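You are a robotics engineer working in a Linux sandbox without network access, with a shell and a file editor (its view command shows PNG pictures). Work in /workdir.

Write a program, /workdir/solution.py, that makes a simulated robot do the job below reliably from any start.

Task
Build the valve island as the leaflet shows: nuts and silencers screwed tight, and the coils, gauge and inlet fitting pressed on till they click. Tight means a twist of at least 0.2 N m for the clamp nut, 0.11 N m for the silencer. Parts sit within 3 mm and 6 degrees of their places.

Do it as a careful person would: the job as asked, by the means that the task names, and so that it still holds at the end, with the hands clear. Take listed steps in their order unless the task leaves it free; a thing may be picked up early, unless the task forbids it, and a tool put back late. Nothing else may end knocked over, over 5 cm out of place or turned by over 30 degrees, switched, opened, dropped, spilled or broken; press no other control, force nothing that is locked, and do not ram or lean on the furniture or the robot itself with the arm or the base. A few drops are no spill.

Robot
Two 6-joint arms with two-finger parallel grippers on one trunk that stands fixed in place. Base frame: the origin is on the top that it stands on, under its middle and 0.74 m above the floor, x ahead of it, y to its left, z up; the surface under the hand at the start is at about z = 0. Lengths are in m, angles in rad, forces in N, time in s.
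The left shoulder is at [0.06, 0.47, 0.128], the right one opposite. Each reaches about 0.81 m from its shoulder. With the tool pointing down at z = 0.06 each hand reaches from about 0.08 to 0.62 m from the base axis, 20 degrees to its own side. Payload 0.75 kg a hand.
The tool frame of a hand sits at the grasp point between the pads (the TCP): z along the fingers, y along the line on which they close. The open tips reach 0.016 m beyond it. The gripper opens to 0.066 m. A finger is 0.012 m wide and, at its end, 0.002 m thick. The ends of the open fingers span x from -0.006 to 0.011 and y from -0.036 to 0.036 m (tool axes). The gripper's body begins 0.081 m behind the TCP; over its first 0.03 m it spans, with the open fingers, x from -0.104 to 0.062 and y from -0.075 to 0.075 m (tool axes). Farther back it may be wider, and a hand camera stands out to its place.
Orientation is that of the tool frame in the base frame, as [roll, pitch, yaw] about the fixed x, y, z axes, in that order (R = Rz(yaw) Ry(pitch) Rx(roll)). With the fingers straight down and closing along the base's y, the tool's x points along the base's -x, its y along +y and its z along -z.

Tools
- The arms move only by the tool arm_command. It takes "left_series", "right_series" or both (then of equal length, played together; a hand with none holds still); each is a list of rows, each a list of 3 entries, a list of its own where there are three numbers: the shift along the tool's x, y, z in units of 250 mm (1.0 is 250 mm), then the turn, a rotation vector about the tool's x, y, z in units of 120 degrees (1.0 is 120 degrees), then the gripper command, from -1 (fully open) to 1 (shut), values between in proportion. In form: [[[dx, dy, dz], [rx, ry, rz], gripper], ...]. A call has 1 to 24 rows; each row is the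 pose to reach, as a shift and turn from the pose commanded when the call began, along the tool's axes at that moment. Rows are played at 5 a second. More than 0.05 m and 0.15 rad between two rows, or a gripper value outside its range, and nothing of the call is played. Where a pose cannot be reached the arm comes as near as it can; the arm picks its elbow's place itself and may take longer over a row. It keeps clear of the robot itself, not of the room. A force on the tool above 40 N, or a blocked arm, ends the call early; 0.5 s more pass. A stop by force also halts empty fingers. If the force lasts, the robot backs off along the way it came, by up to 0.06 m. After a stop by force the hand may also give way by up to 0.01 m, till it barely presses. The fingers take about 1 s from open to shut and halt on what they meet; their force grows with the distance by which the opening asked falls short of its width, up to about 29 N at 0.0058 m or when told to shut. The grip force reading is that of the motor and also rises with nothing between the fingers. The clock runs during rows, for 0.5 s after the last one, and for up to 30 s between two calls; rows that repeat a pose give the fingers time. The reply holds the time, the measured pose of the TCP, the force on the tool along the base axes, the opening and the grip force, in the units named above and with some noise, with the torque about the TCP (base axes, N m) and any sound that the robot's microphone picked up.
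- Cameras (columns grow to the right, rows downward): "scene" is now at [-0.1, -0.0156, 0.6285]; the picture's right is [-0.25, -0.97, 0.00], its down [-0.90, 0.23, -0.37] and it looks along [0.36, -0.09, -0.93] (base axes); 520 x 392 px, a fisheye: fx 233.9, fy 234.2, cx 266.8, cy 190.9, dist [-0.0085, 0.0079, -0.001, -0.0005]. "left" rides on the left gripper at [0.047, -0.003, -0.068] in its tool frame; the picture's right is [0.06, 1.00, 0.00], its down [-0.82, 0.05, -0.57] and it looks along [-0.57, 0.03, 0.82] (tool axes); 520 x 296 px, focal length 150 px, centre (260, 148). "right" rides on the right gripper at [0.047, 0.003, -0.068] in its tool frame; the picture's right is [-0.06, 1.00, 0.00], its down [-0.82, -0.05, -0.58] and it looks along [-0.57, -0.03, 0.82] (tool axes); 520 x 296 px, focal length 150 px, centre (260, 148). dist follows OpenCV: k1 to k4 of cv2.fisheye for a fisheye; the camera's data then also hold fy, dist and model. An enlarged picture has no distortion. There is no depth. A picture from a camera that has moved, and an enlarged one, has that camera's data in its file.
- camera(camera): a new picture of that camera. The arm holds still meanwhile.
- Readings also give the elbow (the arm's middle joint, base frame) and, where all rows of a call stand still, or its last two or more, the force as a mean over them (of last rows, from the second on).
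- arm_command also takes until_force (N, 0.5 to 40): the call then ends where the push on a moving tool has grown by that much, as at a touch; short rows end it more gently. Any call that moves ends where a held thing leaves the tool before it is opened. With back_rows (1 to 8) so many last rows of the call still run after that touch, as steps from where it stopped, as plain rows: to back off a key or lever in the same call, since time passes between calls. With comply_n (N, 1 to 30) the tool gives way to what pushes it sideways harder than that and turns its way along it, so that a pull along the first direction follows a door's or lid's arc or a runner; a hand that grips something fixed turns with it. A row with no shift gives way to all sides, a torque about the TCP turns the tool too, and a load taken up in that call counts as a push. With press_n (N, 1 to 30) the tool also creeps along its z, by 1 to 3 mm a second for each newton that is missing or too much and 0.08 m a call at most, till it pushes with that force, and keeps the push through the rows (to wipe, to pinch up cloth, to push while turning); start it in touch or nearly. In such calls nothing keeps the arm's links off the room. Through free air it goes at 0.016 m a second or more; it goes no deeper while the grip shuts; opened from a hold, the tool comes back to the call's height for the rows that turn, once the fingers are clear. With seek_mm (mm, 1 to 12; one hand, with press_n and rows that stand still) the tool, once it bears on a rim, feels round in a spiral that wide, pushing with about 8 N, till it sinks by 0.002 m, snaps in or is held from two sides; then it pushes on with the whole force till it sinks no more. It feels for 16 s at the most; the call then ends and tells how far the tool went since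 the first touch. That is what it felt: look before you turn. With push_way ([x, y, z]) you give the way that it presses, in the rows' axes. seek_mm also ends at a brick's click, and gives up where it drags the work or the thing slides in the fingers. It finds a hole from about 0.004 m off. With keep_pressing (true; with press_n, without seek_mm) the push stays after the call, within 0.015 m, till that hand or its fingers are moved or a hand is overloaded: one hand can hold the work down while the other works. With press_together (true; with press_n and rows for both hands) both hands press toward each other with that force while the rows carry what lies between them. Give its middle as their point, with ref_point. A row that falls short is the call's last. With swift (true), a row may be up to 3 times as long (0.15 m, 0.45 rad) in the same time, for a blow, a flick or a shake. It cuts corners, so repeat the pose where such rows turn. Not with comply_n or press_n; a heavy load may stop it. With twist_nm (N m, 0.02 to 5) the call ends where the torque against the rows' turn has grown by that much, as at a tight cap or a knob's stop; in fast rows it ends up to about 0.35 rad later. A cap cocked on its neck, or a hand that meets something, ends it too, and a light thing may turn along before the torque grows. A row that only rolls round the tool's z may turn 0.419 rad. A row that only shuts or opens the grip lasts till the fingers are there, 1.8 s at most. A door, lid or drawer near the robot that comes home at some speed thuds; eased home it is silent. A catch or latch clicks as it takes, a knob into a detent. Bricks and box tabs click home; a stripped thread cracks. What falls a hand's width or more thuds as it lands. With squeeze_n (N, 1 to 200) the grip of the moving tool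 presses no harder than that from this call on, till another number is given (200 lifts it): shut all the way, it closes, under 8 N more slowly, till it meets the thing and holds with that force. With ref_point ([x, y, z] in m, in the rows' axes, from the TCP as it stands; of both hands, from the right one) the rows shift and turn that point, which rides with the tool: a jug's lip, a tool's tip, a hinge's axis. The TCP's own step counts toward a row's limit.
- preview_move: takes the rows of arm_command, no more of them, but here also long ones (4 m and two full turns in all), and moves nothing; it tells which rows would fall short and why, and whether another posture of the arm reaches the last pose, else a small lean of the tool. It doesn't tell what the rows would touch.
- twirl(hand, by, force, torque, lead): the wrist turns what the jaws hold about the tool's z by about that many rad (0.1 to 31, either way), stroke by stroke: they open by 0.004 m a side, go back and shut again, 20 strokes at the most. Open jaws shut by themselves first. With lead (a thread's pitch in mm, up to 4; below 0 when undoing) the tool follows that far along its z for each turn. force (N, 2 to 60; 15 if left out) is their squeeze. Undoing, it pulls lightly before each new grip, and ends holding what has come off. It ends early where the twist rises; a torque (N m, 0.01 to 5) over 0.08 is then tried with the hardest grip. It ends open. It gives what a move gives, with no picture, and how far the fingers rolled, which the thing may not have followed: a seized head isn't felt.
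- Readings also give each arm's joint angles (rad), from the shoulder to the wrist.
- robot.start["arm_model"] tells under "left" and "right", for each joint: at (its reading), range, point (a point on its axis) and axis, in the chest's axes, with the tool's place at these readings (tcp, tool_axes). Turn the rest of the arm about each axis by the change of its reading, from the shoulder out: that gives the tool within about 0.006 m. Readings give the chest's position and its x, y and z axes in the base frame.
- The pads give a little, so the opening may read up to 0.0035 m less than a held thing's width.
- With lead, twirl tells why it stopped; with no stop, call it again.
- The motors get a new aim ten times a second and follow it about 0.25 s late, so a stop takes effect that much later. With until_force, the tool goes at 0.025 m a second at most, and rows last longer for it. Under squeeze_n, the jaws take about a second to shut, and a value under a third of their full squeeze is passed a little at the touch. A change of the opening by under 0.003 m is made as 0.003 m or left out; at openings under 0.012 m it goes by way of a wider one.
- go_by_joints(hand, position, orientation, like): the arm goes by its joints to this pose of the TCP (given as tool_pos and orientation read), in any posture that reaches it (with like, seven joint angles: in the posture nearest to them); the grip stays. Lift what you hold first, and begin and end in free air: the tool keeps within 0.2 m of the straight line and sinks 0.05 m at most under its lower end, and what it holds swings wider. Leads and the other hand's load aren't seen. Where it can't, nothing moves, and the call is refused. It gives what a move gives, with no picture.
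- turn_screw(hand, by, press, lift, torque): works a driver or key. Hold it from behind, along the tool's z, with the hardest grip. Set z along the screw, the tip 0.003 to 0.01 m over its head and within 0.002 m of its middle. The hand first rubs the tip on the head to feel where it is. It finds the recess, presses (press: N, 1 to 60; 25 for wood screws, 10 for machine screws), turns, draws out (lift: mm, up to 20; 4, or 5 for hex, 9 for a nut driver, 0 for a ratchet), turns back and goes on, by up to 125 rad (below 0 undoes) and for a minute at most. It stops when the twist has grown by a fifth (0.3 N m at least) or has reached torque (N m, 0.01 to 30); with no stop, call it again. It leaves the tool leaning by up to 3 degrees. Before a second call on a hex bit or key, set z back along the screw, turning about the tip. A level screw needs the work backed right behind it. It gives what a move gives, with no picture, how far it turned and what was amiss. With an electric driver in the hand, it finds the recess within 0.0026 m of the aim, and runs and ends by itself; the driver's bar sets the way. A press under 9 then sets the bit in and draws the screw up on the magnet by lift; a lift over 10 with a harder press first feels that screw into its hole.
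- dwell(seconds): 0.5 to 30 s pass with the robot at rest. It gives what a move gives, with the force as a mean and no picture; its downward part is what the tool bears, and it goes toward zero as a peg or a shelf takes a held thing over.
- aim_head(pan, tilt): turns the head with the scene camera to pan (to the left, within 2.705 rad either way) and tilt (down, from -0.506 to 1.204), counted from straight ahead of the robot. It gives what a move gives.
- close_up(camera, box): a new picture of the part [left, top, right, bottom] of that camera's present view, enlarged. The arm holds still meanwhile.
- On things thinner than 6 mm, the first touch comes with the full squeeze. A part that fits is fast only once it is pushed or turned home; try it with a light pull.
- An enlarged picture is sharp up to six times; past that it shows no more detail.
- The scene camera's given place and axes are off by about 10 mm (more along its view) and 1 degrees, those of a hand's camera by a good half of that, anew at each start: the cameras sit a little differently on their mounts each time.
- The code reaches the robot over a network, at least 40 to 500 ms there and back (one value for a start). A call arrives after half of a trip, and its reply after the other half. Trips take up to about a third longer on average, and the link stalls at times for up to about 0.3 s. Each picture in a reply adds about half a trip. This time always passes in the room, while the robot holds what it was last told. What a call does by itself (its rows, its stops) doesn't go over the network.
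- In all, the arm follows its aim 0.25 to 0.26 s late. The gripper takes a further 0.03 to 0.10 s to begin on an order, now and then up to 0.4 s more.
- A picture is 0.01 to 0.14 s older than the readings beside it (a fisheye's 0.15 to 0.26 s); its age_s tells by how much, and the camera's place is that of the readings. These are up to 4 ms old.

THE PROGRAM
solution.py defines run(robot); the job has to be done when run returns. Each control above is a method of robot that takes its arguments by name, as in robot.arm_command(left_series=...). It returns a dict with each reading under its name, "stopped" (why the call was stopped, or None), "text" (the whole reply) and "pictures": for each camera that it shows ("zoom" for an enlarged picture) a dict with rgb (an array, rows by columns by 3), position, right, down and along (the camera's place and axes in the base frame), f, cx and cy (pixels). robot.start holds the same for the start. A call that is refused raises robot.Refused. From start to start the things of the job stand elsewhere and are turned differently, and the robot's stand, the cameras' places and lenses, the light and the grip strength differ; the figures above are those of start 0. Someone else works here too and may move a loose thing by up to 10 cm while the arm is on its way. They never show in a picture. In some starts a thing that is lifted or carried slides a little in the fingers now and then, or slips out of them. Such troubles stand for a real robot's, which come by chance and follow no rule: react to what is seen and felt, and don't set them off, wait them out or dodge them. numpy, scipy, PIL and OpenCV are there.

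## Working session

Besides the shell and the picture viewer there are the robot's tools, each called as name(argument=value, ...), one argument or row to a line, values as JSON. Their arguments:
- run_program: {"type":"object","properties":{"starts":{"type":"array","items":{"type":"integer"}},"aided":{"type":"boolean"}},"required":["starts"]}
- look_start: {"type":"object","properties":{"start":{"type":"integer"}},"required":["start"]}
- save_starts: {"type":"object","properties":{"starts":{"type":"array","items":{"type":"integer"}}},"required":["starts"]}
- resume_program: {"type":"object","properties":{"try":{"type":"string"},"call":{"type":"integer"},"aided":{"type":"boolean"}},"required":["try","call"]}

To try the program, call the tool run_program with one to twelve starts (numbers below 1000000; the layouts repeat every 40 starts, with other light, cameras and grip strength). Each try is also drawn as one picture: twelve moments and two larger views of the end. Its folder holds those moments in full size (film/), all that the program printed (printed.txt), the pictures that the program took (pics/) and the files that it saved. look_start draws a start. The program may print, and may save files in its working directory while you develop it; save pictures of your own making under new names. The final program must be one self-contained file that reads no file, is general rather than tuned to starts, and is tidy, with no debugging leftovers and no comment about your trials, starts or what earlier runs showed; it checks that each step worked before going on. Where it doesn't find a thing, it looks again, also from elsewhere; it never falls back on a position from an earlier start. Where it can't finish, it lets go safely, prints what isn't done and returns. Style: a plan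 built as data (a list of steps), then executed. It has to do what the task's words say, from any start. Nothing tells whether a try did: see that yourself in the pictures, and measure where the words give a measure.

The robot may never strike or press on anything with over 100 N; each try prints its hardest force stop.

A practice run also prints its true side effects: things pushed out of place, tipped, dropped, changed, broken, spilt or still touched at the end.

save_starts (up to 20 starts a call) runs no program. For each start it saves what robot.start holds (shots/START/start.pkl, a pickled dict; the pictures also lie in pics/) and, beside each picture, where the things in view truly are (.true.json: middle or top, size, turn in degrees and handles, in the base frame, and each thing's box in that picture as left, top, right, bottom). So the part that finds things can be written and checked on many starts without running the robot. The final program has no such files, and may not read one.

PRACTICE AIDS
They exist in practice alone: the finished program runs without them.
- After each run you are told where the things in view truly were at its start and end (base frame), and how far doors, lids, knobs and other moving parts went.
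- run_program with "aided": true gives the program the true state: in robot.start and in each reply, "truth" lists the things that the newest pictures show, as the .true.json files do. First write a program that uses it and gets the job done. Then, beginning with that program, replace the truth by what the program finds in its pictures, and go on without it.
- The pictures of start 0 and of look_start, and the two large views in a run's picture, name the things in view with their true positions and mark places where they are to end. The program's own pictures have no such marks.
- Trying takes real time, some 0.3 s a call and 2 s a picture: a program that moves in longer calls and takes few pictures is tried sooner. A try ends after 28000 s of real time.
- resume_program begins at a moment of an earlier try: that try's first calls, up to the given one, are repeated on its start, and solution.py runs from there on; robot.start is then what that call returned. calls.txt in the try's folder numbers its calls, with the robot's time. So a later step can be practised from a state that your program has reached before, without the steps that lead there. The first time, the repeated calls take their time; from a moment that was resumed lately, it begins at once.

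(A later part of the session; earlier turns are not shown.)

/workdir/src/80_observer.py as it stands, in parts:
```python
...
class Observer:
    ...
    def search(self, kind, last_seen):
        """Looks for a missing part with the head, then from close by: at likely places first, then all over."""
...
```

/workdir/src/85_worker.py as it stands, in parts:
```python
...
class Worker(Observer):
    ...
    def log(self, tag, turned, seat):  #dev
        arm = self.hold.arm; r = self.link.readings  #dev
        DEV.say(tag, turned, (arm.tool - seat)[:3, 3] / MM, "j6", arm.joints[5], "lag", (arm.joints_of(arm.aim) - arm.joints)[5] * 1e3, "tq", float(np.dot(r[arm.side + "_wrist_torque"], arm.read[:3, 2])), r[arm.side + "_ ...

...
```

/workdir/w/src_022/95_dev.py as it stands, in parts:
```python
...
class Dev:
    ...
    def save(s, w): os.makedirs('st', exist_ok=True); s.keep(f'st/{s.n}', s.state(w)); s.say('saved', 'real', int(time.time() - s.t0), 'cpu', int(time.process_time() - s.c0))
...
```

```bash
cd /workdir; cat w/lg.sh; ls w/*.png | head -30; grep -n "STEP 1[0-3]" runs/022_start55/log.txt;  awk '/STEP 11/,/STEP 13/' runs/022_start55/log.txt | grep -E "turned|tighten|SETB|RESULT|pulled|STEP|gripped" | cut -c1-170 | head -90
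```

```text
#!/bin/bash
# lg.sh RUN from to [exclude regex]
awk -v a=$2 -v b=$3 '{n=substr($1,2)+0; if(n>=a&&n<=b)print}' $(ls -d /workdir/runs/$1* | head -1)/log.txt | grep -v "${4:-zzzz}" | sed 's/  */ /g; s/\[ /[/g' | cut -c1-170
w/a.png
w/b.png
w/r0.png
418:[510 950s] STEP 10 clamp bar
452:[545 1005s] STEP 11 clamp nut
560:[684 1223s] STEP 12 clamp nut
792:[954 1590s] STEP 13 coil
[545 1005s] STEP 11 clamp nut
[554 1025s] gripped 24.9 25.1 33.3
[573 1061s] turned 4.53 [-1.06 -0.82 27.59] j6 2.69 lag 6.95 tq -0.06 [0.5, -0.7, 9.9] 24.9
[574 1063s] pulled 1.39 [  3.2   4.7 -17.4]
[580 1074s] turned 9.91 [-0.87 -0.13 24.29] j6 2.69 lag 11.35 tq -0.05 [-0.3, -0.7, 4.5] 24.3
[585 1084s] turned 15.29 [-0.88 -1.97 23.68] j6 2.69 lag 9.24 tq -0.04 [-1.0, -3.0, 4.0] 23.1
[590 1094s] turned 20.68 [-0.96 -0.25 24.08] j6 2.69 lag 10.06 tq -0.08 [-0.9, -0.2, 2.3] 23.1
[595 1104s] turned 26.08 [-0.96 -0.15 23.88] j6 2.7 lag 2.36 tq -0.05 [-0.5, -1.3, 0.7] 23.1
[600 1114s] turned 31.46 [-0.87 -0.06 24.27] j6 2.69 lag 10.71 tq -0.07 [-1.5, -2.9, -0.3] 23.1
[605 1124s] turned 36.84 [-0.98  0.04 23.76] j6 2.69 lag 11.4 tq -0.02 [-1.7, 0.1, 1.3] 23.1
[610 1135s] turned 42.22 [-0.77  1.56 23.18] j6 2.68 lag 21.23 tq -0.15 [0.2, 2.3, 0.4] 23.1
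[615 1142s] turned 42.42 [ 4.16  1.78 23.  ] j6 -2.5 lag 0.0 tq 0.12 [3.9, 6.4, 0.1] 22.8
[616 1143s] tighten 0 [ 4.16  1.78 23.  ] j6 -2.5 lag 22.02 tq -0.05 [5.0, 3.9, 0.2] 22.8
[617 1144s] tighten 0 [ 4.26  1.78 23.  ] j6 -2.48 lag 24.41 tq -0.05 [2.1, 0.8, 0.2] 22.8
[618 1145s] tighten 0 [ 4.26  1.68 23.  ] j6 -2.47 lag 29.94 tq -0.04 [2.6, 0.2, 0.7] 22.8
[619 1146s] tighten 0 [ 4.26  1.58 23.  ] j6 -2.44 lag 24.25 tq -0.01 [3.5, 1.2, -0.2] 22.8
[620 1148s] tighten 0 [ 4.36  1.48 23.  ] j6 -2.42 lag 25.02 tq -0.05 [3.2, 0.5, -0.4] 22.5
[621 1148s] tighten 0 [ 4.36  1.38 23.  ] j6 -2.4 lag 24.92 tq -0.03 [2.0, 1.8, -1.2] 22.5
[622 1150s] tighten 0 [ 4.46  1.28 23.  ] j6 -2.38 lag 23.91 tq -0.08 [2.3, -0.1, 0.4] 22.5
[623 1151s] tighten 0 [ 4.46  1.28 23.  ] j6 -2.36 lag 24.72 tq -0.07 [3.5, 1.4, 0.4] 22.5
[624 1152s] tighten 0 [ 4.86  1.18 23.01] j6 -2.34 lag 19.88 tq -0.09 [2.0, -0.1, 0.5] 22.5
[625 1153s] tighten 0 [ 4.86  1.18 23.01] j6 -2.32 lag 21.72 tq -0.06 [1.9, -0.3, 0.5] 22.5
[626 1154s] tighten 0 [ 4.86  1.08 23.  ] j6 -2.3 lag 25.74 tq -0.04 [1.5, -0.6, -0.2] 22.5
[631 1159s] turned 42.58 [ 6.93  3.43 21.84] j6 -2.55 lag 0.0 tq 0.1 [5.1, 9.8, -3.2] 19.8
[631 1159s] SETBACK the clamp nut has slipped out of the fingers
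[641 1176s] gripped 24.9 25.1 32.8
[642 1177s] turned 0.64 [-1.73 -1.67 21.91] j6 0.48 lag 0.0 tq 0.07 [-3.0, -4.3, 3.3] 24.6
[643 1178s] tighten 0 [-1.73 -1.68 21.9 ] j6 0.48 lag 20.31 tq 0.05 [-2.6, -3.2, 8.1] 24.6
[644 1179s] tighten 0 [-1.73 -1.57 21.91] j6 0.5 lag 19.11 tq -0.02 [-2.3, -2.6, 7.4] 24.6
[645 1180s] tighten 0 [-1.73 -1.57 21.91] j6 0.52 lag 17.65 tq -0.0 [-2.2, -1.9, 4.3] 24.6
[646 1181s] tighten 0 [-1.83 -1.57 21.91] j6 0.54 lag 18.46 tq 0.04 [-3.0, -2.6, 4.7] 24.6
[647 1182s] tighten 0 [-1.83 -1.57 21.91] j6 0.55 lag 28.57 tq -0.04 [-2.2, -2.5, 1.8] 24.6
[648 1183s] tighten 0 [-1.83 -1.47 21.81] j6 0.58 lag 20.74 tq -0.02 [-2.3, -3.6, 5.7] 24.6
[649 1184s] tighten 0 [-1.83 -1.46 21.82] j6 0.6 lag 13.91 tq -0.02 [-1.1, -1.7, 8.0] 24.6
[650 1185s] tighten 0 [-1.83 -1.47 21.81] j6 0.62 lag 22.56 tq -0.04 [-2.9, -4.3, 1.8] 24.6
[651 1186s] tighten 0 [-1.93 -1.37 21.81] j6 0.64 lag 19.96 tq -0.03 [-3.7, -6.1, -2.0] 24.6
[652 1187s] tighten 0 [-1.93 -1.37 21.81] j6 0.65 lag 28.06 tq -0.05 [-2.5, -3.7, -1.2] 24.6
[653 1188s] tighten 0 [-1.93 -1.27 21.81] j6 0.67 lag 25.14 tq -0.07 [-2.4, -4.1, 1.0] 24.6
[654 1190s] pulled 0.2 [  0.2   2.3 -22.6]
[660 1198s] turned 0.73 [ 4.99  1.9  22.15] j6 -2.61 lag 0.0 tq 0.01 [4.6, 7.5, -0.8] 22.8
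[661 1198s] tighten 0 [ 4.99  2.01 22.25] j6 -2.62 lag 28.31 tq -0.01 [3.1, 3.8, -1.1] 22.8
[662 1200s] tighten 0 [ 4.99  1.91 22.25] j6 -2.59 lag 27.05 tq -0.0 [3.9, 4.3, -1.8] 22.8
[663 1201s] tighten 0 [ 5.1   1.81 22.26] j6 -2.58 lag 29.43 tq -0.02 [3.5, 3.9, -2.2] 22.8
[664 1202s] tighten 0 [ 5.1   1.71 22.26] j6 -2.55 lag 27.4 tq -0.02 [3.9, 2.8, -1.5] 22.8
[665 1203s] tighten 0 [ 5.1   1.61 22.16] j6 -2.54 lag 31.28 tq -0.08 [4.0, 4.6, 0.7] 22.8
[666 1204s] tighten 0 [ 5.2   1.51 22.16] j6 -2.52 lag 34.39 tq -0.04 [4.0, 2.8, -1.0] 22.8
[667 1205s] tighten 0 [ 5.2   1.41 22.16] j6 -2.5 lag 31.15 tq -0.09 [3.8, 4.3, 0.1] 22.8
[668 1206s] tighten 0 [ 5.2   1.3  22.16] j6 -2.48 lag 33.16 tq -0.07 [4.7, 4.9, 0.1] 22.8
[669 1207s] tighten 0 [ 5.29  1.2  22.16] j6 -2.47 lag 41.36 tq -0.08 [3.7, 3.0, -0.6] 22.8
[670 1208s] tighten 0 [ 5.29  1.1  22.15] j6 -2.44 lag 32.3 tq -0.03 [4.4, 4.3, 0.5] 22.8
[671 1209s] tighten 0 [ 5.39  1.   22.16] j6 -2.42 lag 34.8 tq -0.05 [4.4, 5.4, 0.1] 22.8
[676 1214s] turned 1.52 [ 2.03 -0.72 21.26] j6 -1.9 lag 0.0 tq 0.06 [0.9, 2.9, -0.5] 23.4
[677 1215s] tighten 0 [ 2.03 -0.72 21.26] j6 -1.9 lag 20.0 tq -0.02 [2.1, 3.0, 1.5] 23.1
[678 1216s] tighten 0 [ 2.03 -0.72 21.26] j6 -1.89 lag 29.64 tq -0.21 [0.2, -0.2, -0.2] 23.1
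[679 1217s] tighten 0 [ 1.94 -0.7  21.28] j6 -1.88 lag 41.3 tq -0.33 [1.0, -0.4, 0.1] 23.1
[680 1218s] tighten 0 [ 1.94 -0.7  21.28] j6 -1.88 lag 59.29 tq -0.4 [-0.3, -1.9, -0.4] 23.1
[684 1223s] RESULT clamp nut [-0.14  0.35 -0.33 -0.23 -0.08 14.84]
[684 1223s] STEP 12 clamp nut
[695 1248s] gripped 23.1 25.1 33.4
[712 1277s] turned 4.66 [ 0.62 -1.58 25.8 ] j6 2.69 lag 7.04 tq -0.0 [1.6, -3.0, 0.1] 23.1
[713 1278s] pulled 6.06 [ 0.4 -0.3 -4.2]
[714 1280s] SETBACK the thread of the clamp nut has not caught
[731 1313s] turned 3.57 [ 3.29  0.56 23.64] j6 2.14 lag 0.0 tq -0.06 [-0.6, 0.1, 1.1] 23.4
[732 1314s] tighten 0 [ 3.19  0.54 23.66] j6 2.14 lag 23.17 tq -0.08 [-0.1, -3.2, 1.9] 23.1
[733 1316s] tighten 0 [ 3.1   0.56 23.63] j6 2.16 lag 26.59 tq -0.11 [0.2, 0.6, 1.9] 23.1
[734 1316s] tighten 0 [ 2.98  0.55 23.54] j6 2.18 lag 26.74 tq -0.13 [0.0, -4.9, 4.6] 23.4
[735 1318s] tighten 0 [ 2.99  0.56 23.54] j6 2.19 lag 31.91 tq -0.15 [1.4, -4.7, 4.7] 23.4
[736 1318s] tighten 0 [ 3.    0.56 23.62] j6 2.21 lag 34.43 tq -0.19 [0.3, -3.6, 3.1] 23.4
[737 1320s] tighten 0 [ 3.    0.54 23.65] j6 2.23 lag 31.54 tq -0.19 [-1.9, 0.6, 0.1] 23.4
[738 1320s] tighten 0 [ 3.    0.56 23.64] j6 2.25 lag 38.22 tq -0.19 [0.8, -4.5, 4.4] 23.4
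[739 1322s] tighten 0 [ 2.91  0.56 23.73] j6 2.26 lag 40.53 tq -0.22 [0.1, 0.5, 0.9] 23.4
[740 1322s] tighten 0 [ 2.89  0.56 23.73] j6 2.28 lag 40.75 tq -0.22 [-0.6, -0.7, 0.1] 23.4
[741 1324s] tighten 0 [ 2.31  0.09 24.29] j6 2.33 lag 17.72 tq -0.04 [-0.8, -0.2, 4.7] 23.1
[742 1325s] tighten 0 [ 2.31  0.04 24.46] j6 2.35 lag 18.38 tq -0.05 [-0.6, -2.3, 2.4] 23.1
[743 1326s] pulled 3.21 [ 0.9 -3.3 -3.1]
[744 1328s] SETBACK the thread of the clamp nut has not caught
[766 1366s] turned 1.32 [-14.43   0.27  21.16] j6 -1.13 lag 0.0 tq 0.02 [-0.3, -0.3, 1.4] 15.3
[766 1366s] SETBACK the clamp nut has slipped out of the fingers
[777 1384s] gripped 24.3 25.1 33.0
[778 1387s] turned 2.9 [-1.31  1.48 25.52] j6 2.68 lag 19.17 tq -0.08 [-1.2, 4.6, 6.8] 23.1
[779 1389s] pulled 0.31 [  0.6  -1.4 -19.7]
[785 1402s] turned 8.29 [ 0.23  0.29 23.06] j6 2.68 lag 17.43 tq -0.12 [0.8, -2.2, 3.6] 23.4
[790 1414s] turned 13.66 [-0.49  0.55 21.79] j6 2.67 lag 20.82 tq -0.16 [-0.6, -0.9, 3.3] 24.3
[795 1425s] turned 17.09 [ 0.32  2.04 21.78] j6 0.74 lag 0.0 tq 0.15 [-0.2, 0.7, 4.1] 23.1
[796 1426s] tighten 0 [ 0.32  2.07 21.74] j6 0.73 lag 30.05 tq 0.02 [0.6, -1.0, 0.1] 23.1
[797 1427s] tighten 0 [ 0.31  2.11 21.82] j6 0.73 lag 41.79 tq -0.12 [-1.4, -1.6, 0.6] 23.1
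[798 1428s] tighten 0 [ 0.31  2.14 21.78] j6 0.75 lag 46.74 tq -0.19 [0.8, -3.8, -0.1] 23.1
[799 1429s] tighten 0 [ 0.42  2.11 21.81] j6 0.77 lag 46.62 tq -0.19 [0.5, -3.3, 2.4] 23.1
[800 1430s] tighten 0 [ 0.43  2.13 21.79] j6 0.79 lag 48.22 tq -0.22 [1.1, -3.8, 2.1] 23.1
[801 1431s] tighten 0 [ 0.43  2.14 21.78] j6 0.81 lag 49.71 tq -0.22 [0.1, -4.5, 1.0] 23.1
```

```bash
cd /workdir; for s in 42 43 47 62 74; do echo == $s; awk '/STEP 11/,/STEP 12/' runs/022_start$s/log.txt | grep -E "turned|tighten|SETB|RESULT|back" | sed 's/  */ /g; s/\[ /[/g' | cut -c1-130 | tail -9; done; echo; awk '/STEP 12/,/STEP 13/' runs/022_start55/log.txt | grep -E "turned|tighten|SETB|RESULT|back" | sed 's/  */ /g; s/\[ /[/g' | cut -c1-130 | tail -22
```

```text
== 42
[634 1237s] tighten 0 [-0.08 -0.83 19.39] j6 -2.1 lag 53.78 tq -0.08 [-2.3, 2.7, -0.6] 23.1
[635 1238s] tighten 0 [-0.09 -0.83 19.37] j6 -2.08 lag 54.24 tq -0.12 [-1.7, -0.2, 0.1] 23.1
[636 1240s] tighten 0 [-0.08 -0.83 19.29] j6 -2.06 lag 56.87 tq -0.19 [-0.3, 0.0, -0.2] 23.1
[637 1241s] tighten 0 [-0.09 -0.73 19.28] j6 -2.05 lag 62.48 tq -0.2 [-0.8, 0.1, -0.4] 23.1
[638 1242s] tighten 0 [-0.08 -0.73 19.29] j6 -2.03 lag 63.81 tq -0.28 [-2.5, 2.5, 0.3] 23.1
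[639 1244s] tighten 0 [0.03 -0.63 19.4 ] j6 -2.02 lag 71.94 tq -0.26 [-2.8, 4.0, 0.1] 23.1
[640 1245s] tighten 0 [0.12 -0.52 19.38] j6 -2.0 lag 76.48 tq -0.35 [-1.4, 3.4, -0.2] 23.1
[641 1246s] tighten 0 [0.22 -0.42 19.37] j6 -1.99 lag 81.88 tq -0.43 [-1.7, 0.5, 0.7] 23.1
[645 1251s] RESULT clamp nut [-0.37 0.18 -0.36 -0.04 -0.19 14.43]
== 43
[694 1216s] tighten 0 [-1.08 0.13 20.32] j6 -2.05 lag 56.18 tq -0.19 [-0.7, 0.0, 0.2] 23.2
[695 1217s] tighten 0 [-1.08 0.13 20.32] j6 -2.03 lag 58.37 tq -0.25 [1.5, 0.9, -0.2] 23.2
[696 1218s] tighten 0 [-1.08 0.14 20.32] j6 -2.01 lag 57.96 tq -0.24 [0.9, 2.6, -0.2] 23.2
[697 1218s] tighten 0 [-1.08 0.23 20.31] j6 -1.99 lag 59.64 tq -0.26 [0.9, 1.3, -0.6] 23.2
[698 1219s] tighten 0 [-1.09 0.24 20.32] j6 -1.97 lag 61.93 tq -0.28 [0.9, 1.6, 0.2] 23.2
[699 1220s] tighten 0 [-1.09 0.24 20.33] j6 -1.95 lag 55.19 tq -0.24 [1.8, 1.4, -0.5] 23.2
[700 1221s] tighten 0 [-1.09 0.34 20.32] j6 -1.93 lag 59.71 tq -0.24 [1.0, 1.9, 1.1] 23.2
[701 1222s] tighten 0 [-1.08 0.33 20.32] j6 -1.91 lag 63.5 tq -0.25 [1.6, 1.5, 0.3] 23.2
[705 1226s] RESULT clamp nut [-0.61 -0.06 -0.99 0.29 -0.93 -2.57]
== 47
[606 1221s] tighten 0 [-0.04 0.38 20.46] j6 -1.93 lag 58.81 tq -0.18 [1.0, -1.0, -1.0] 22.9
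[607 1222s] tighten 0 [-0.04 0.38 20.46] j6 -1.91 lag 55.99 tq -0.15 [-1.1, 0.4, 0.6] 22.9
[610 1226s] back 44.1 [0.16 0.48 20.56] j6 -2.7 lag 36.03 tq -0.04 [3.0, -2.6, 1.1] 37.0
[612 1229s] turned 44.84 [0.05 0.39 20.45] j6 -1.96 lag 0.0 tq 0.1 [1.4, -1.4, -0.5] 23.3
[613 1230s] tighten 0 [0.05 0.39 20.45] j6 -1.97 lag 23.97 tq -0.07 [0.8, -1.5, 0.0] 22.9
[614 1232s] tighten 0 [0.05 0.39 20.46] j6 -1.95 lag 32.07 tq -0.11 [1.3, -2.6, 0.5] 22.9
[615 1233s] tighten 0 [0.05 0.39 20.45] j6 -1.95 lag 46.49 tq -0.32 [-0.3, -0.8, 0.6] 22.9
[616 1234s] tighten 0 [0.05 0.39 20.46] j6 -1.95 lag 66.56 tq -0.38 [-3.3, 3.6, 0.3] 23.3
[620 1240s] RESULT clamp nut [-0.51 -0.17 -1.48 0.52 0.11 -8.45]
== 62
[732 1322s] tighten 0 [-1.3 0.37 21.12] j6 -2.05 lag 64.31 tq -0.24 [1.0, -2.0, 1.1] 23.1
[733 1323s] tighten 0 [-1.3 0.37 21.12] j6 -2.03 lag 67.76 tq -0.24 [1.4, -3.0, 0.8] 23.1
[736 1326s] back 44.09 [-1.2 0.47 21.22] j6 -2.7 lag 30.07 tq 0.03 [-0.4, -0.1, 0.3] 37.1
[738 1328s] turned 44.73 [-1.5 -0.13 21.42] j6 -2.06 lag 0.0 tq 0.07 [0.8, -2.0, 2.0] 23.4
[739 1329s] tighten 0 [-1.5 -0.13 21.42] j6 -2.07 lag 23.22 tq -0.08 [-0.2, 2.1, 0.2] 23.1
[740 1330s] tighten 0 [-1.5 -0.13 21.42] j6 -2.06 lag 34.54 tq -0.17 [0.5, -1.0, 3.7] 23.1
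[741 1331s] tighten 0 [-1.5 -0.13 21.42] j6 -2.06 lag 52.5 tq -0.34 [0.2, -2.8, 1.0] 23.1
[742 1332s] tighten 0 [-1.5 -0.23 21.42] j6 -2.05 lag 66.2 tq -0.44 [0.4, -2.2, 1.4] 23.4
[746 1336s] RESULT clamp nut [-0.32 0.48 -0.86 -0.15 -0.33 9.35]
== 74
[562 913s] tighten 0 [0.18 -1.13 20.04] j6 -0.11 lag 33.83 tq -0.1 [1.1, -2.3, 1.4] 23.2
[565 917s] back 44.64 [-0.89 -1.03 20.37] j6 -2.69 lag 10.32 tq 0.01 [-2.3, 2.2, -1.1] 37.2
[567 921s] turned 46.46 [-0.53 -1.21 20.24] j6 -0.87 lag 0.0 tq 0.02 [-0.9, 1.4, -0.7] 23.2
[568 922s] tighten 0 [-0.53 -1.21 20.24] j6 -0.87 lag 20.0 tq -0.14 [-0.8, 1.8, 2.7] 23.2
[569 922s] tighten 0 [-0.52 -1.22 20.25] j6 -0.86 lag 27.65 tq -0.17 [-1.1, 2.2, 2.5] 23.2
[570 924s] tighten 0 [-0.54 -1.21 20.23] j6 -0.85 lag 42.18 tq -0.28 [-2.1, 1.0, 3.4] 23.2
[571 924s] tighten 0 [-0.54 -1.21 20.23] j6 -0.85 lag 60.15 tq -0.35 [-1.2, -0.9, 3.5] 23.2
[572 925s] tighten 0 [-0.73 -1.21 20.23] j6 -0.83 lag 59.41 tq -0.48 [-3.9, 2.1, 4.1] 23.2
[576 930s] RESULT clamp nut [0.39 0.15 -1.02 -0.06 0.4 -12.12]

[927 1562s] tighten 0 [1.25 2.23 23.09] j6 -2.11 lag 66.01 tq -0.16 [1.3, -3.4, -0.5] 23.1
[928 1563s] tighten 0 [1.25 2.15 23.17] j6 -2.1 lag 74.89 tq -0.21 [-1.3, 1.7, 0.7] 23.1
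[929 1564s] tighten 0 [1.24 2.06 23.15] j6 -2.08 lag 77.52 tq -0.27 [-0.7, 1.8, -0.4] 23.1
[930 1565s] tighten 0 [1.24 2.06 23.15] j6 -2.06 lag 78.62 tq -0.24 [-1.2, 1.7, 0.4] 23.1
[931 1566s] tighten 0 [1.24 1.98 23.13] j6 -2.04 lag 80.36 tq -0.25 [-0.3, 0.9, 0.0] 23.1
[932 1567s] tighten 0 [1.24 1.96 23.16] j6 -2.02 lag 76.66 tq -0.25 [0.1, 2.3, -0.5] 23.1
[933 1568s] tighten 0 [1.35 1.95 23.17] j6 -2.0 lag 77.06 tq -0.23 [-0.9, 1.4, 0.5] 23.1
[934 1569s] tighten 0 [1.34 1.87 23.15] j6 -1.98 lag 79.92 tq -0.25 [-1.0, 2.1, -0.8] 23.1
[937 1572s] back 20.31 [1.33 2.3 23. ] j6 -2.69 lag 41.22 tq 0.02 [0.1, -0.5, 1.0] 37.2
[939 1574s] turned 20.54 [0.14 1.73 22.88] j6 -2.47 lag 0.0 tq 0.25 [-0.1, 0.9, 0.0] 23.1
[940 1575s] tighten 0 [0.13 1.72 22.88] j6 -2.48 lag 29.83 tq 0.02 [-0.7, -0.6, 0.1] 23.1
[941 1576s] tighten 0 [0.13 1.72 22.88] j6 -2.48 lag 49.83 tq -0.06 [-0.2, -1.2, 1.3] 23.1
[942 1577s] tighten 0 [0.13 1.77 22.85] j6 -2.47 lag 55.95 tq -0.16 [1.0, -3.8, 1.8] 23.1
[943 1578s] tighten 0 [0.14 1.77 22.85] j6 -2.45 lag 61.93 tq -0.18 [0.8, -2.8, 3.3] 23.1
[944 1579s] tighten 0 [0.24 1.68 22.93] j6 -2.44 lag 63.15 tq -0.23 [-0.4, 0.8, 0.3] 23.1
[945 1580s] tighten 0 [0.25 1.71 22.8 ] j6 -2.42 lag 63.24 tq -0.24 [0.7, -3.6, 3.8] 23.1
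[946 1581s] tighten 0 [0.24 1.71 22.9 ] j6 -2.4 lag 64.13 tq -0.25 [-0.9, 1.1, 0.3] 23.1
[947 1582s] tighten 0 [0.24 1.7 22.91] j6 -2.38 lag 65.71 tq -0.26 [-1.1, 0.6, -0.2] 23.1
[948 1583s] tighten 0 [0.35 1.76 22.86] j6 -2.36 lag 64.19 tq -0.25 [-0.1, -3.1, 3.5] 23.1
[949 1584s] tighten 0 [0.36 1.64 22.89] j6 -2.34 lag 66.43 tq -0.25 [-1.6, 0.2, 0.4] 23.1
[950 1585s] tighten 0 [0.54 1.89 22.92] j6 -2.32 lag 65.9 tq -0.26 [-0.8, 0.0, -0.7] 23.1
[954 1590s] RESULT clamp nut [0.03 0.56 3.07 -0.88 -0.49 11.17]
```

```bash
cd /workdir; ls runs/022_start42/ runs/022_start42/film start0/pics; grep -n "" runs/022_start42/printed.txt | tail -12; ls w/*leaf* w/*.jpg 2>/dev/null | head
```

```text
runs/022_start42/:
calls.pkl
calls.txt
dbg
film
film.png
log.txt
pics
printed.txt
raw.pkl
solution.py
st

runs/022_start42/film:
00_0s.png
01_52s.png
02_133s.png
03_213s.png
04_335s.png
05_515s.png
06_788s.png
07_972s.png
08_1195s.png
09_1479s.png
10_1916s.png
11_2297s.png

start0/pics:
000_left.json
000_left.png
000_right.json
000_right.png
000_scene.json
000_scene.png
1:silver valve: the left arm does not get there
2:clamp nut: the thread of the clamp nut has not caught
3:clamp nut: the thread of the clamp nut has not caught
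4:clamp nut: the thread of the clamp nut has not caught
5:clamp nut: the thread of the clamp nut has not caught
6:clamp nut: the thread of the clamp nut has not caught
7:clamp nut: the thread of the clamp nut has not caught
8:clamp nut: the thread of the clamp nut has not caught
9:not done: clamp nut
10:gauge: the left arm does not get there
11:inlet fitting: the manifold is not seen well enough
```

```bash
cd /workdir; for s in 42 43 62; do echo == $s; awk '/STEP 11/,/STEP 12/' runs/022_start$s/log.txt | grep -E "turned|tighten" | sed 's/  */ /g; s/\[ /[/g' | awk '{ if ($3=="turned") printf "\nT %s j6 %s tq %s | ", $4, $(NF-9), $(NF-5); else printf "%s/%s ", $(NF-9), $(NF-5)}' ; echo; done; python3 - <<'EOF'
from PIL import Image
import glob
im=Image.open('runs/022_start42/film.png'); print(im.size)
w,h=im.size
im.crop((0,int(h*.5),w,h)).resize((1300,int(1300*h*.5/w))).save('w/c.png')
EOF
```

```text
== 42

T 4.59 j6 j6 tq tq | 
T 9.98 j6 j6 tq tq | 
T 15.37 j6 j6 tq tq | 
T 20.75 j6 j6 tq tq | 
T 26.14 j6 j6 tq tq | 
T 31.53 j6 j6 tq tq | 
T 36.91 j6 j6 tq tq | 
T 42.25 j6 j6 tq tq | j6/tq j6/tq j6/tq j6/tq j6/tq j6/tq j6/tq j6/tq j6/tq j6/tq j6/tq 
T 42.77 j6 j6 tq tq | j6/tq j6/tq j6/tq j6/tq j6/tq j6/tq j6/tq j6/tq j6/tq j6/tq j6/tq 
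T 43.39 j6 j6 tq tq | j6/tq j6/tq j6/tq j6/tq j6/tq j6/tq j6/tq j6/tq j6/tq 
== 43

T 4.53 j6 j6 tq tq | 
T 9.9 j6 j6 tq tq | 
T 15.28 j6 j6 tq tq | 
T 20.68 j6 j6 tq tq | 
T 26.07 j6 j6 tq tq | 
T 31.46 j6 j6 tq tq | 
T 36.86 j6 j6 tq tq | 
T 42.23 j6 j6 tq tq | 
T 43.22 j6 j6 tq tq | j6/tq j6/tq j6/tq j6/tq j6/tq j6/tq j6/tq j6/tq j6/tq j6/tq j6/tq 
T 44.02 j6 j6 tq tq | j6/tq j6/tq j6/tq j6/tq j6/tq j6/tq j6/tq j6/tq j6/tq j6/tq j6/tq 
T 44.64 j6 j6 tq tq | j6/tq j6/tq j6/tq j6/tq j6/tq j6/tq j6/tq j6/tq j6/tq j6/tq j6/tq 
== 62

T 4.56 j6 j6 tq tq | 
T 4.12 j6 j6 tq tq | 
T 5.16 j6 j6 tq tq | 
T 10.55 j6 j6 tq tq | 
T 15.94 j6 j6 tq tq | 
T 21.33 j6 j6 tq tq | 
T 26.72 j6 j6 tq tq | 
T 32.1 j6 j6 tq tq | 
T 37.47 j6 j6 tq tq | 
T 42.83 j6 j6 tq tq | 
T 43.58 j6 j6 tq tq | j6/tq j6/tq j6/tq j6/tq j6/tq j6/tq j6/tq j6/tq j6/tq j6/tq j6/tq 
T 44.09 j6 j6 tq tq | j6/tq j6/tq j6/tq j6/tq j6/tq j6/tq j6/tq j6/tq j6/tq j6/tq j6/tq 
T 44.73 j6 j6 tq tq | j6/tq j6/tq j6/tq j6/tq 
(1280, 1000)
```

View /workdir/w/c.png

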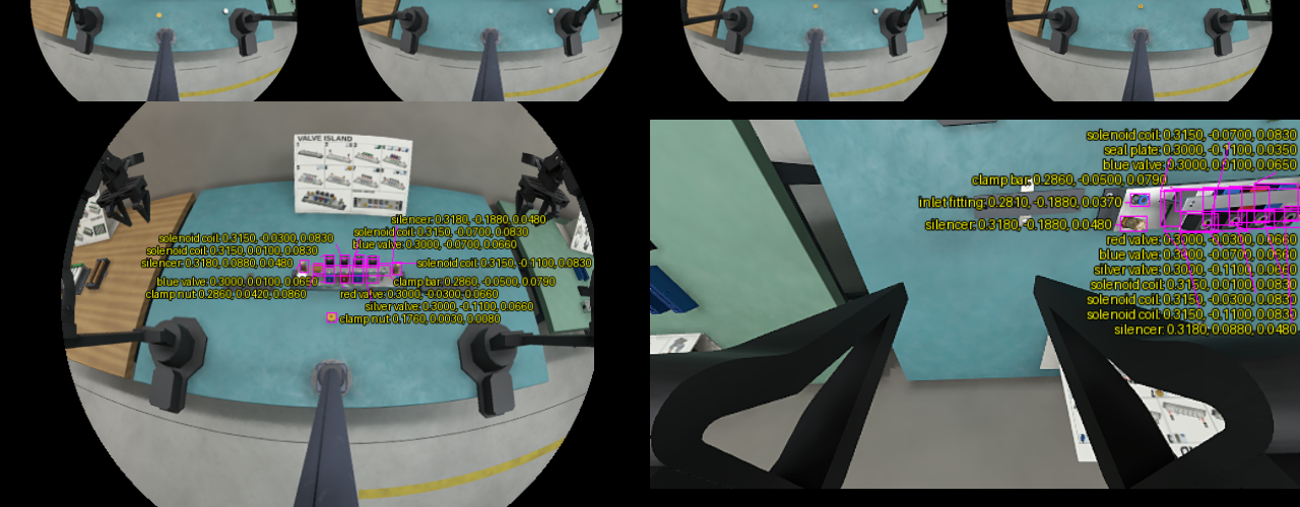

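```bash
cd /workdir; for s in 42 43 62; do echo == $s; awk '/STEP 11/,/STEP 12/' runs/022_start$s/log.txt | grep -E "turned|tighten" | sed 's/  */ /g; s/\[ /[/g' | python3 -c "
import sys,re
for l in sys.stdin:
    m=re.search(r'(turned|tighten) (\S+) .* j6 (\S+) lag (\S+) tq (\S+)',l)
    if m[1]=='turned':
        if float(m[2])>30: print('\nT',m[2],'j6',m[3],'tq',m[5],end=' | ')
    else: print(m[3]+'/'+m[5][1:],end=' ')
"; done; ls runs | head -8; ls runs/001*/pics | head -20
```

```text
== 42

T 31.53 j6 2.69 tq -0.04 | 
T 36.91 j6 2.69 tq -0.02 | 
T 42.25 j6 2.64 tq 0.11 | 2.64/0.11 2.65/0.11 2.67/0.16 2.68/0.21 2.71/0.23 2.72/0.22 2.75/0.15 2.76/0.18 2.79/0.16 2.81/0.2 2.83/0.17 
T 42.77 j6 -2.17 tq 0.16 | -2.18/0.06 -2.17/0.11 -2.15/0.17 -2.14/0.17 -2.12/0.25 -2.1/0.22 -2.08/0.17 -2.06/0.21 -2.04/0.21 -2.02/0.16 -2.0/0.23 
T 43.39 j6 -2.09 tq 0.24 | -2.1/0.03 -2.1/0.08 -2.08/0.12 -2.06/0.19 -2.05/0.2 -2.03/0.28 -2.02/0.26 -2.0/0.35 -1.99/0.43 == 43

T 31.46 j6 2.69 tq -0.04 | 
T 36.86 j6 2.7 tq -0.02 | 
T 42.23 j6 2.67 tq -0.23 | 
T 43.22 j6 -1.72 tq 0.13 | -1.72/0.03 -1.72/0.13 -1.71/0.23 -1.69/0.22 -1.67/0.25 -1.65/0.21 -1.63/0.25 -1.61/0.23 -1.59/0.18 -1.56/0.21 -1.54/0.23 
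T 44.02 j6 -1.9 tq 0.23 | -1.91/.03 -1.91/0.1 -1.89/0.1 -1.88/0.21 -1.86/0.22 -1.85/0.24 -1.83/0.25 -1.81/0.25 -1.78/0.21 -1.76/0.22 -1.74/0.22 
T 44.64 j6 -2.07 tq 0.24 | -2.08/.02 -2.07/0.1 -2.06/0.15 -2.05/0.19 -2.03/0.25 -2.01/0.24 -1.99/0.26 -1.97/0.28 -1.95/0.24 -1.93/0.24 -1.91/0.25 == 62

T 32.1 j6 2.69 tq -0.05 | 
T 37.47 j6 2.68 tq -0.1 | 
T 42.83 j6 2.67 tq -0.23 | 
T 43.58 j6 -1.95 tq 0.07 | -1.95/0.08 -1.94/0.14 -1.93/0.25 -1.91/0.25 -1.89/0.25 -1.87/0.23 -1.85/0.25 -1.83/0.27 -1.81/0.22 -1.79/0.21 -1.77/0.23 
T 44.09 j6 -2.18 tq 0.23 | -2.2/.09 -2.19/0.08 -2.17/0.13 -2.16/0.14 -2.14/0.26 -2.13/0.21 -2.11/0.25 -2.09/0.29 -2.06/0.18 -2.05/0.24 -2.03/0.24 
T 44.73 j6 -2.06 tq 0.07 | -2.07/0.08 -2.06/0.17 -2.06/0.34 -2.05/0.44 003_start1
004_start1
005_start1
006_start15
006_start29
006_start34
006_start7
007_start15ls: cannot access 'runs/001*/pics': No such file or directory
```

```bash
cd /workdir; ls -d runs/00[0-5]* ; ls runs/003_start1/pics | head -12; find . -iname "*leaf*" | head; ls; df -h . | tail -1
```

```text
runs/003_start1
runs/004_start1
runs/005_start1
000_left.json
000_left.png
000_right.json
000_right.png
000_scene.json
000_scene.png
001_zoom.json
001_zoom.png
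002_zoom.json
002_zoom.png
003_zoom.json
003_zoom.png
./runs/003_start1/leaf_a.png
./runs/003_start1/leaf.png
./runs/003_start1/leaf_b.png
./runs/003_start1/leaf_d.png
./runs/003_start1/leaf_c.png
__pycache__
b.sh
build.sh
pics
runs
shots
solution.py
src
start0
w
/dev/vda        252G  3.0G   79G   4% /
```

```bash
cd /workdir; python3 - <<'EOF'
from PIL import Image
ims=[Image.open(f'runs/003_start1/leaf_{k}.png').convert('RGB') for k in 'abcd']; print([i.size for i in ims])
W=700; ims=[i.resize((W,int(W*i.size[1]/i.size[0]))) for i in ims]; h=max(i.size[1] for i in ims)
o=Image.new('RGB',(2*W,2*h))
for k,i in enumerate(ims): o.paste(i,((k%2)*W,(k//2)*h))
o.save('w/c.png'); print(o.size)
EOF
```

```text
[(520, 520), (520, 520), (520, 520), (520, 520)]
(1400, 1400)
```

View /workdir/w/c.png

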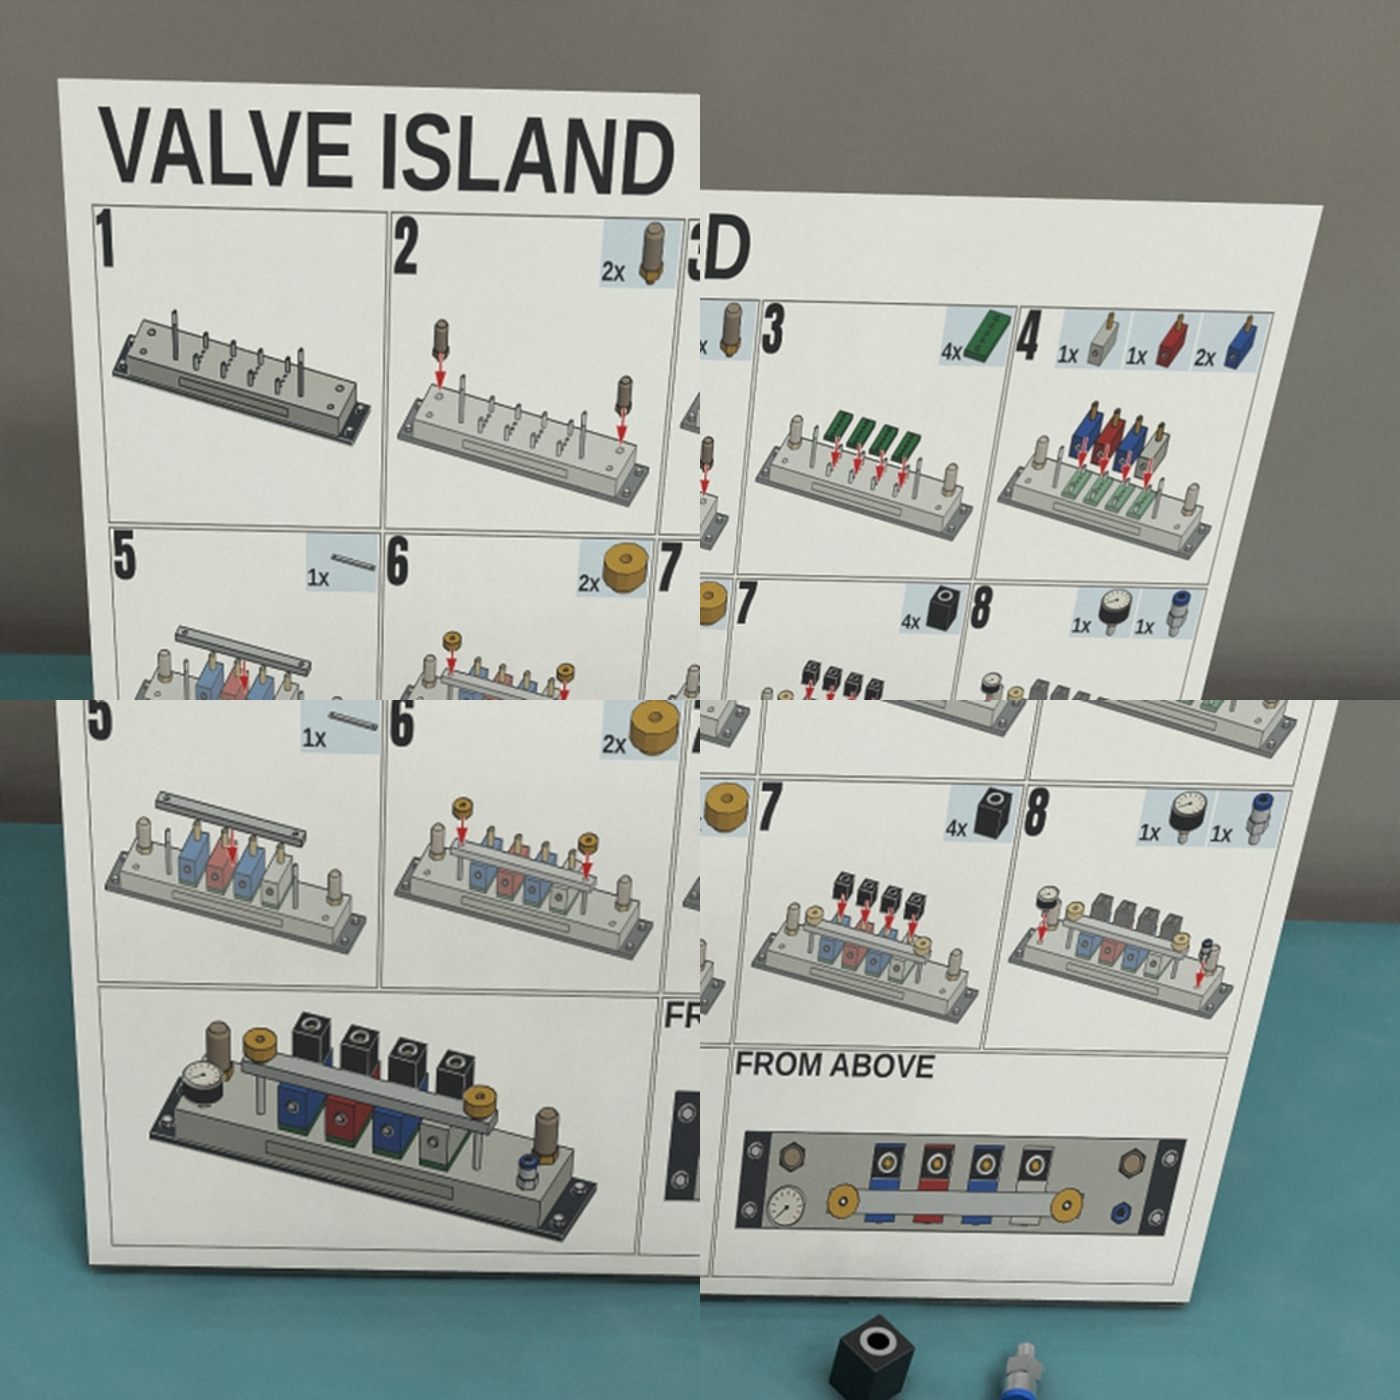

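```bash
cd /workdir; cat > w/tq.sh <<'EOF'
#!/bin/bash
# tq.sh RUN FROMSTEP TOSTEP MINTURN
awk "/STEP $2 /,/STEP $3 /" $(ls -d /workdir/runs/$1* | head -1)/log.txt | grep -E "turned|tighten|STEP|SETB|RESULT" | sed 's/  */ /g; s/\[ /[/g' | python3 -c "
import sys,re
for l in sys.stdin:
    m=re.search(r'(turned|tighten) (\S+) (\[.*?\]) j6 (\S+) lag (\S+) tq (\S+) .* (\S+)$',l)
    if not m: print('\n'+l.strip()[:100],end='')
    elif m[1]=='turned':
        if float(m[2])>$4: print('\n T',m[2],m[3],'j6',m[4],'tq',m[6],'o',m[7],end=' | ')
    else: print('%.0f'%(-100*float(m[6])),end=' ')
print()"
EOF
chmod +x w/tq.sh; for s in 42 43 55 74; do w/tq.sh 022_start$s 0 2 28; done
```

```text
[39 107s] STEP 0 silencer
 T 29.75 [-0.59 0.11 39.87] j6 2.69 tq -0.04 o 16.6 | 
 T 32.25 [0.06 -0.7 40.14] j6 -0.19 tq 0.2 o 16.4 | 1 13 17 18 18 21 27 
[120 275s] RESULT silencer [-0.13 -0.15 1.37 0.51 0.47 -3.47]
[120 275s] STEP 1 silencer
 T 29.33 [-0.2 0.49 40.78] j6 2.69 tq -0.02 o 16.6 | 
 T 31.74 [-0.94 -1.5 40.12] j6 -0.28 tq 0.17 o 16.6 | -4 16 19 20 21 21 
[214 462s] RESULT silencer [0.33 -0.14 1.88 0.13 -0.23 12.28]
[214 462s] STEP 2 seal plate

[39 91s] STEP 0 silencer
 T 29.82 [-0.28 1.4 40.51] j6 2.69 tq -0.04 o 16.4 | 
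 T 32.23 [-0.68 -1.62 38.59] j6 -0.29 tq 0.14 o 16.4 | -2 10 20 23 26 
[131 269s] RESULT silencer [0.05 -0.04 1.37 0.06 -0.03 -11.53]
[131 269s] STEP 1 silencer
 T 29.66 [-0.07 0.59 40.72] j6 2.69 tq -0.01 o 16.4 | 
 T 31.81 [-1.06 -1.12 41.02] j6 -0.55 tq 0.16 o 16.4 | -1 8 16 14 16 16 19 17 20 20 21 
[209 399s] RESULT silencer [0.17 -0.09 2.3 0.21 -0.04 19.76]
[209 399s] STEP 2 seal plate

[39 94s] STEP 0 silencer
[42 124s] SETBACK the left arm does not get there
 T 29.75 [-0.19 -0.89 39.58] j6 2.69 tq -0.03 o 16.5 | 
 T 31.87 [-0.09 0.43 39.89] j6 -0.59 tq 0.17 o 16.5 | -10 8 10 24 19 19 23 30 
[140 314s] RESULT silencer [-0.33 0.24 1.21 -0.15 -0.07 -15.28]
[140 314s] STEP 1 silencer
 T 29.53 [-0.39 0.63 39.42] j6 2.69 tq -0.04 o 16.5 | 
 T 32.19 [-0.28 0.56 39.4 ] j6 -0.04 tq 0.17 o 16.5 | -2 12 20 20 15 23 21 21 19 27 21 
[245 513s] RESULT silencer [-0.17 -0.01 0.53 -0.26 0.12 -6.2 ]
[245 513s] STEP 2 seal plate

[38 90s] STEP 0 silencer
 T 29.7 [-0.14 -0.74 39.85] j6 2.68 tq -0.09 o 16.4 | 
 T 31.82 [2.41 -1.66 39.88] j6 -0.57 tq 0.18 o 16.4 | -3 11 12 20 21 21 
[122 254s] RESULT silencer [-0.11 0. 0.54 -0.46 0. -7.58]
[122 254s] STEP 1 silencer
 T 29.26 [-0.92 0.89 36.48] j6 2.69 tq -0.02 o 16.4 | 
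 T 32.14 [-1. -0.81 36.05] j6 0.18 tq 0.19 o 16.4 | -2 13 20 23 20 28 24 
[199 384s] RESULT silencer [0.09 -0.09 1.69 0.08 -0.36 18.71]
[199 384s] STEP 2 seal plate
```

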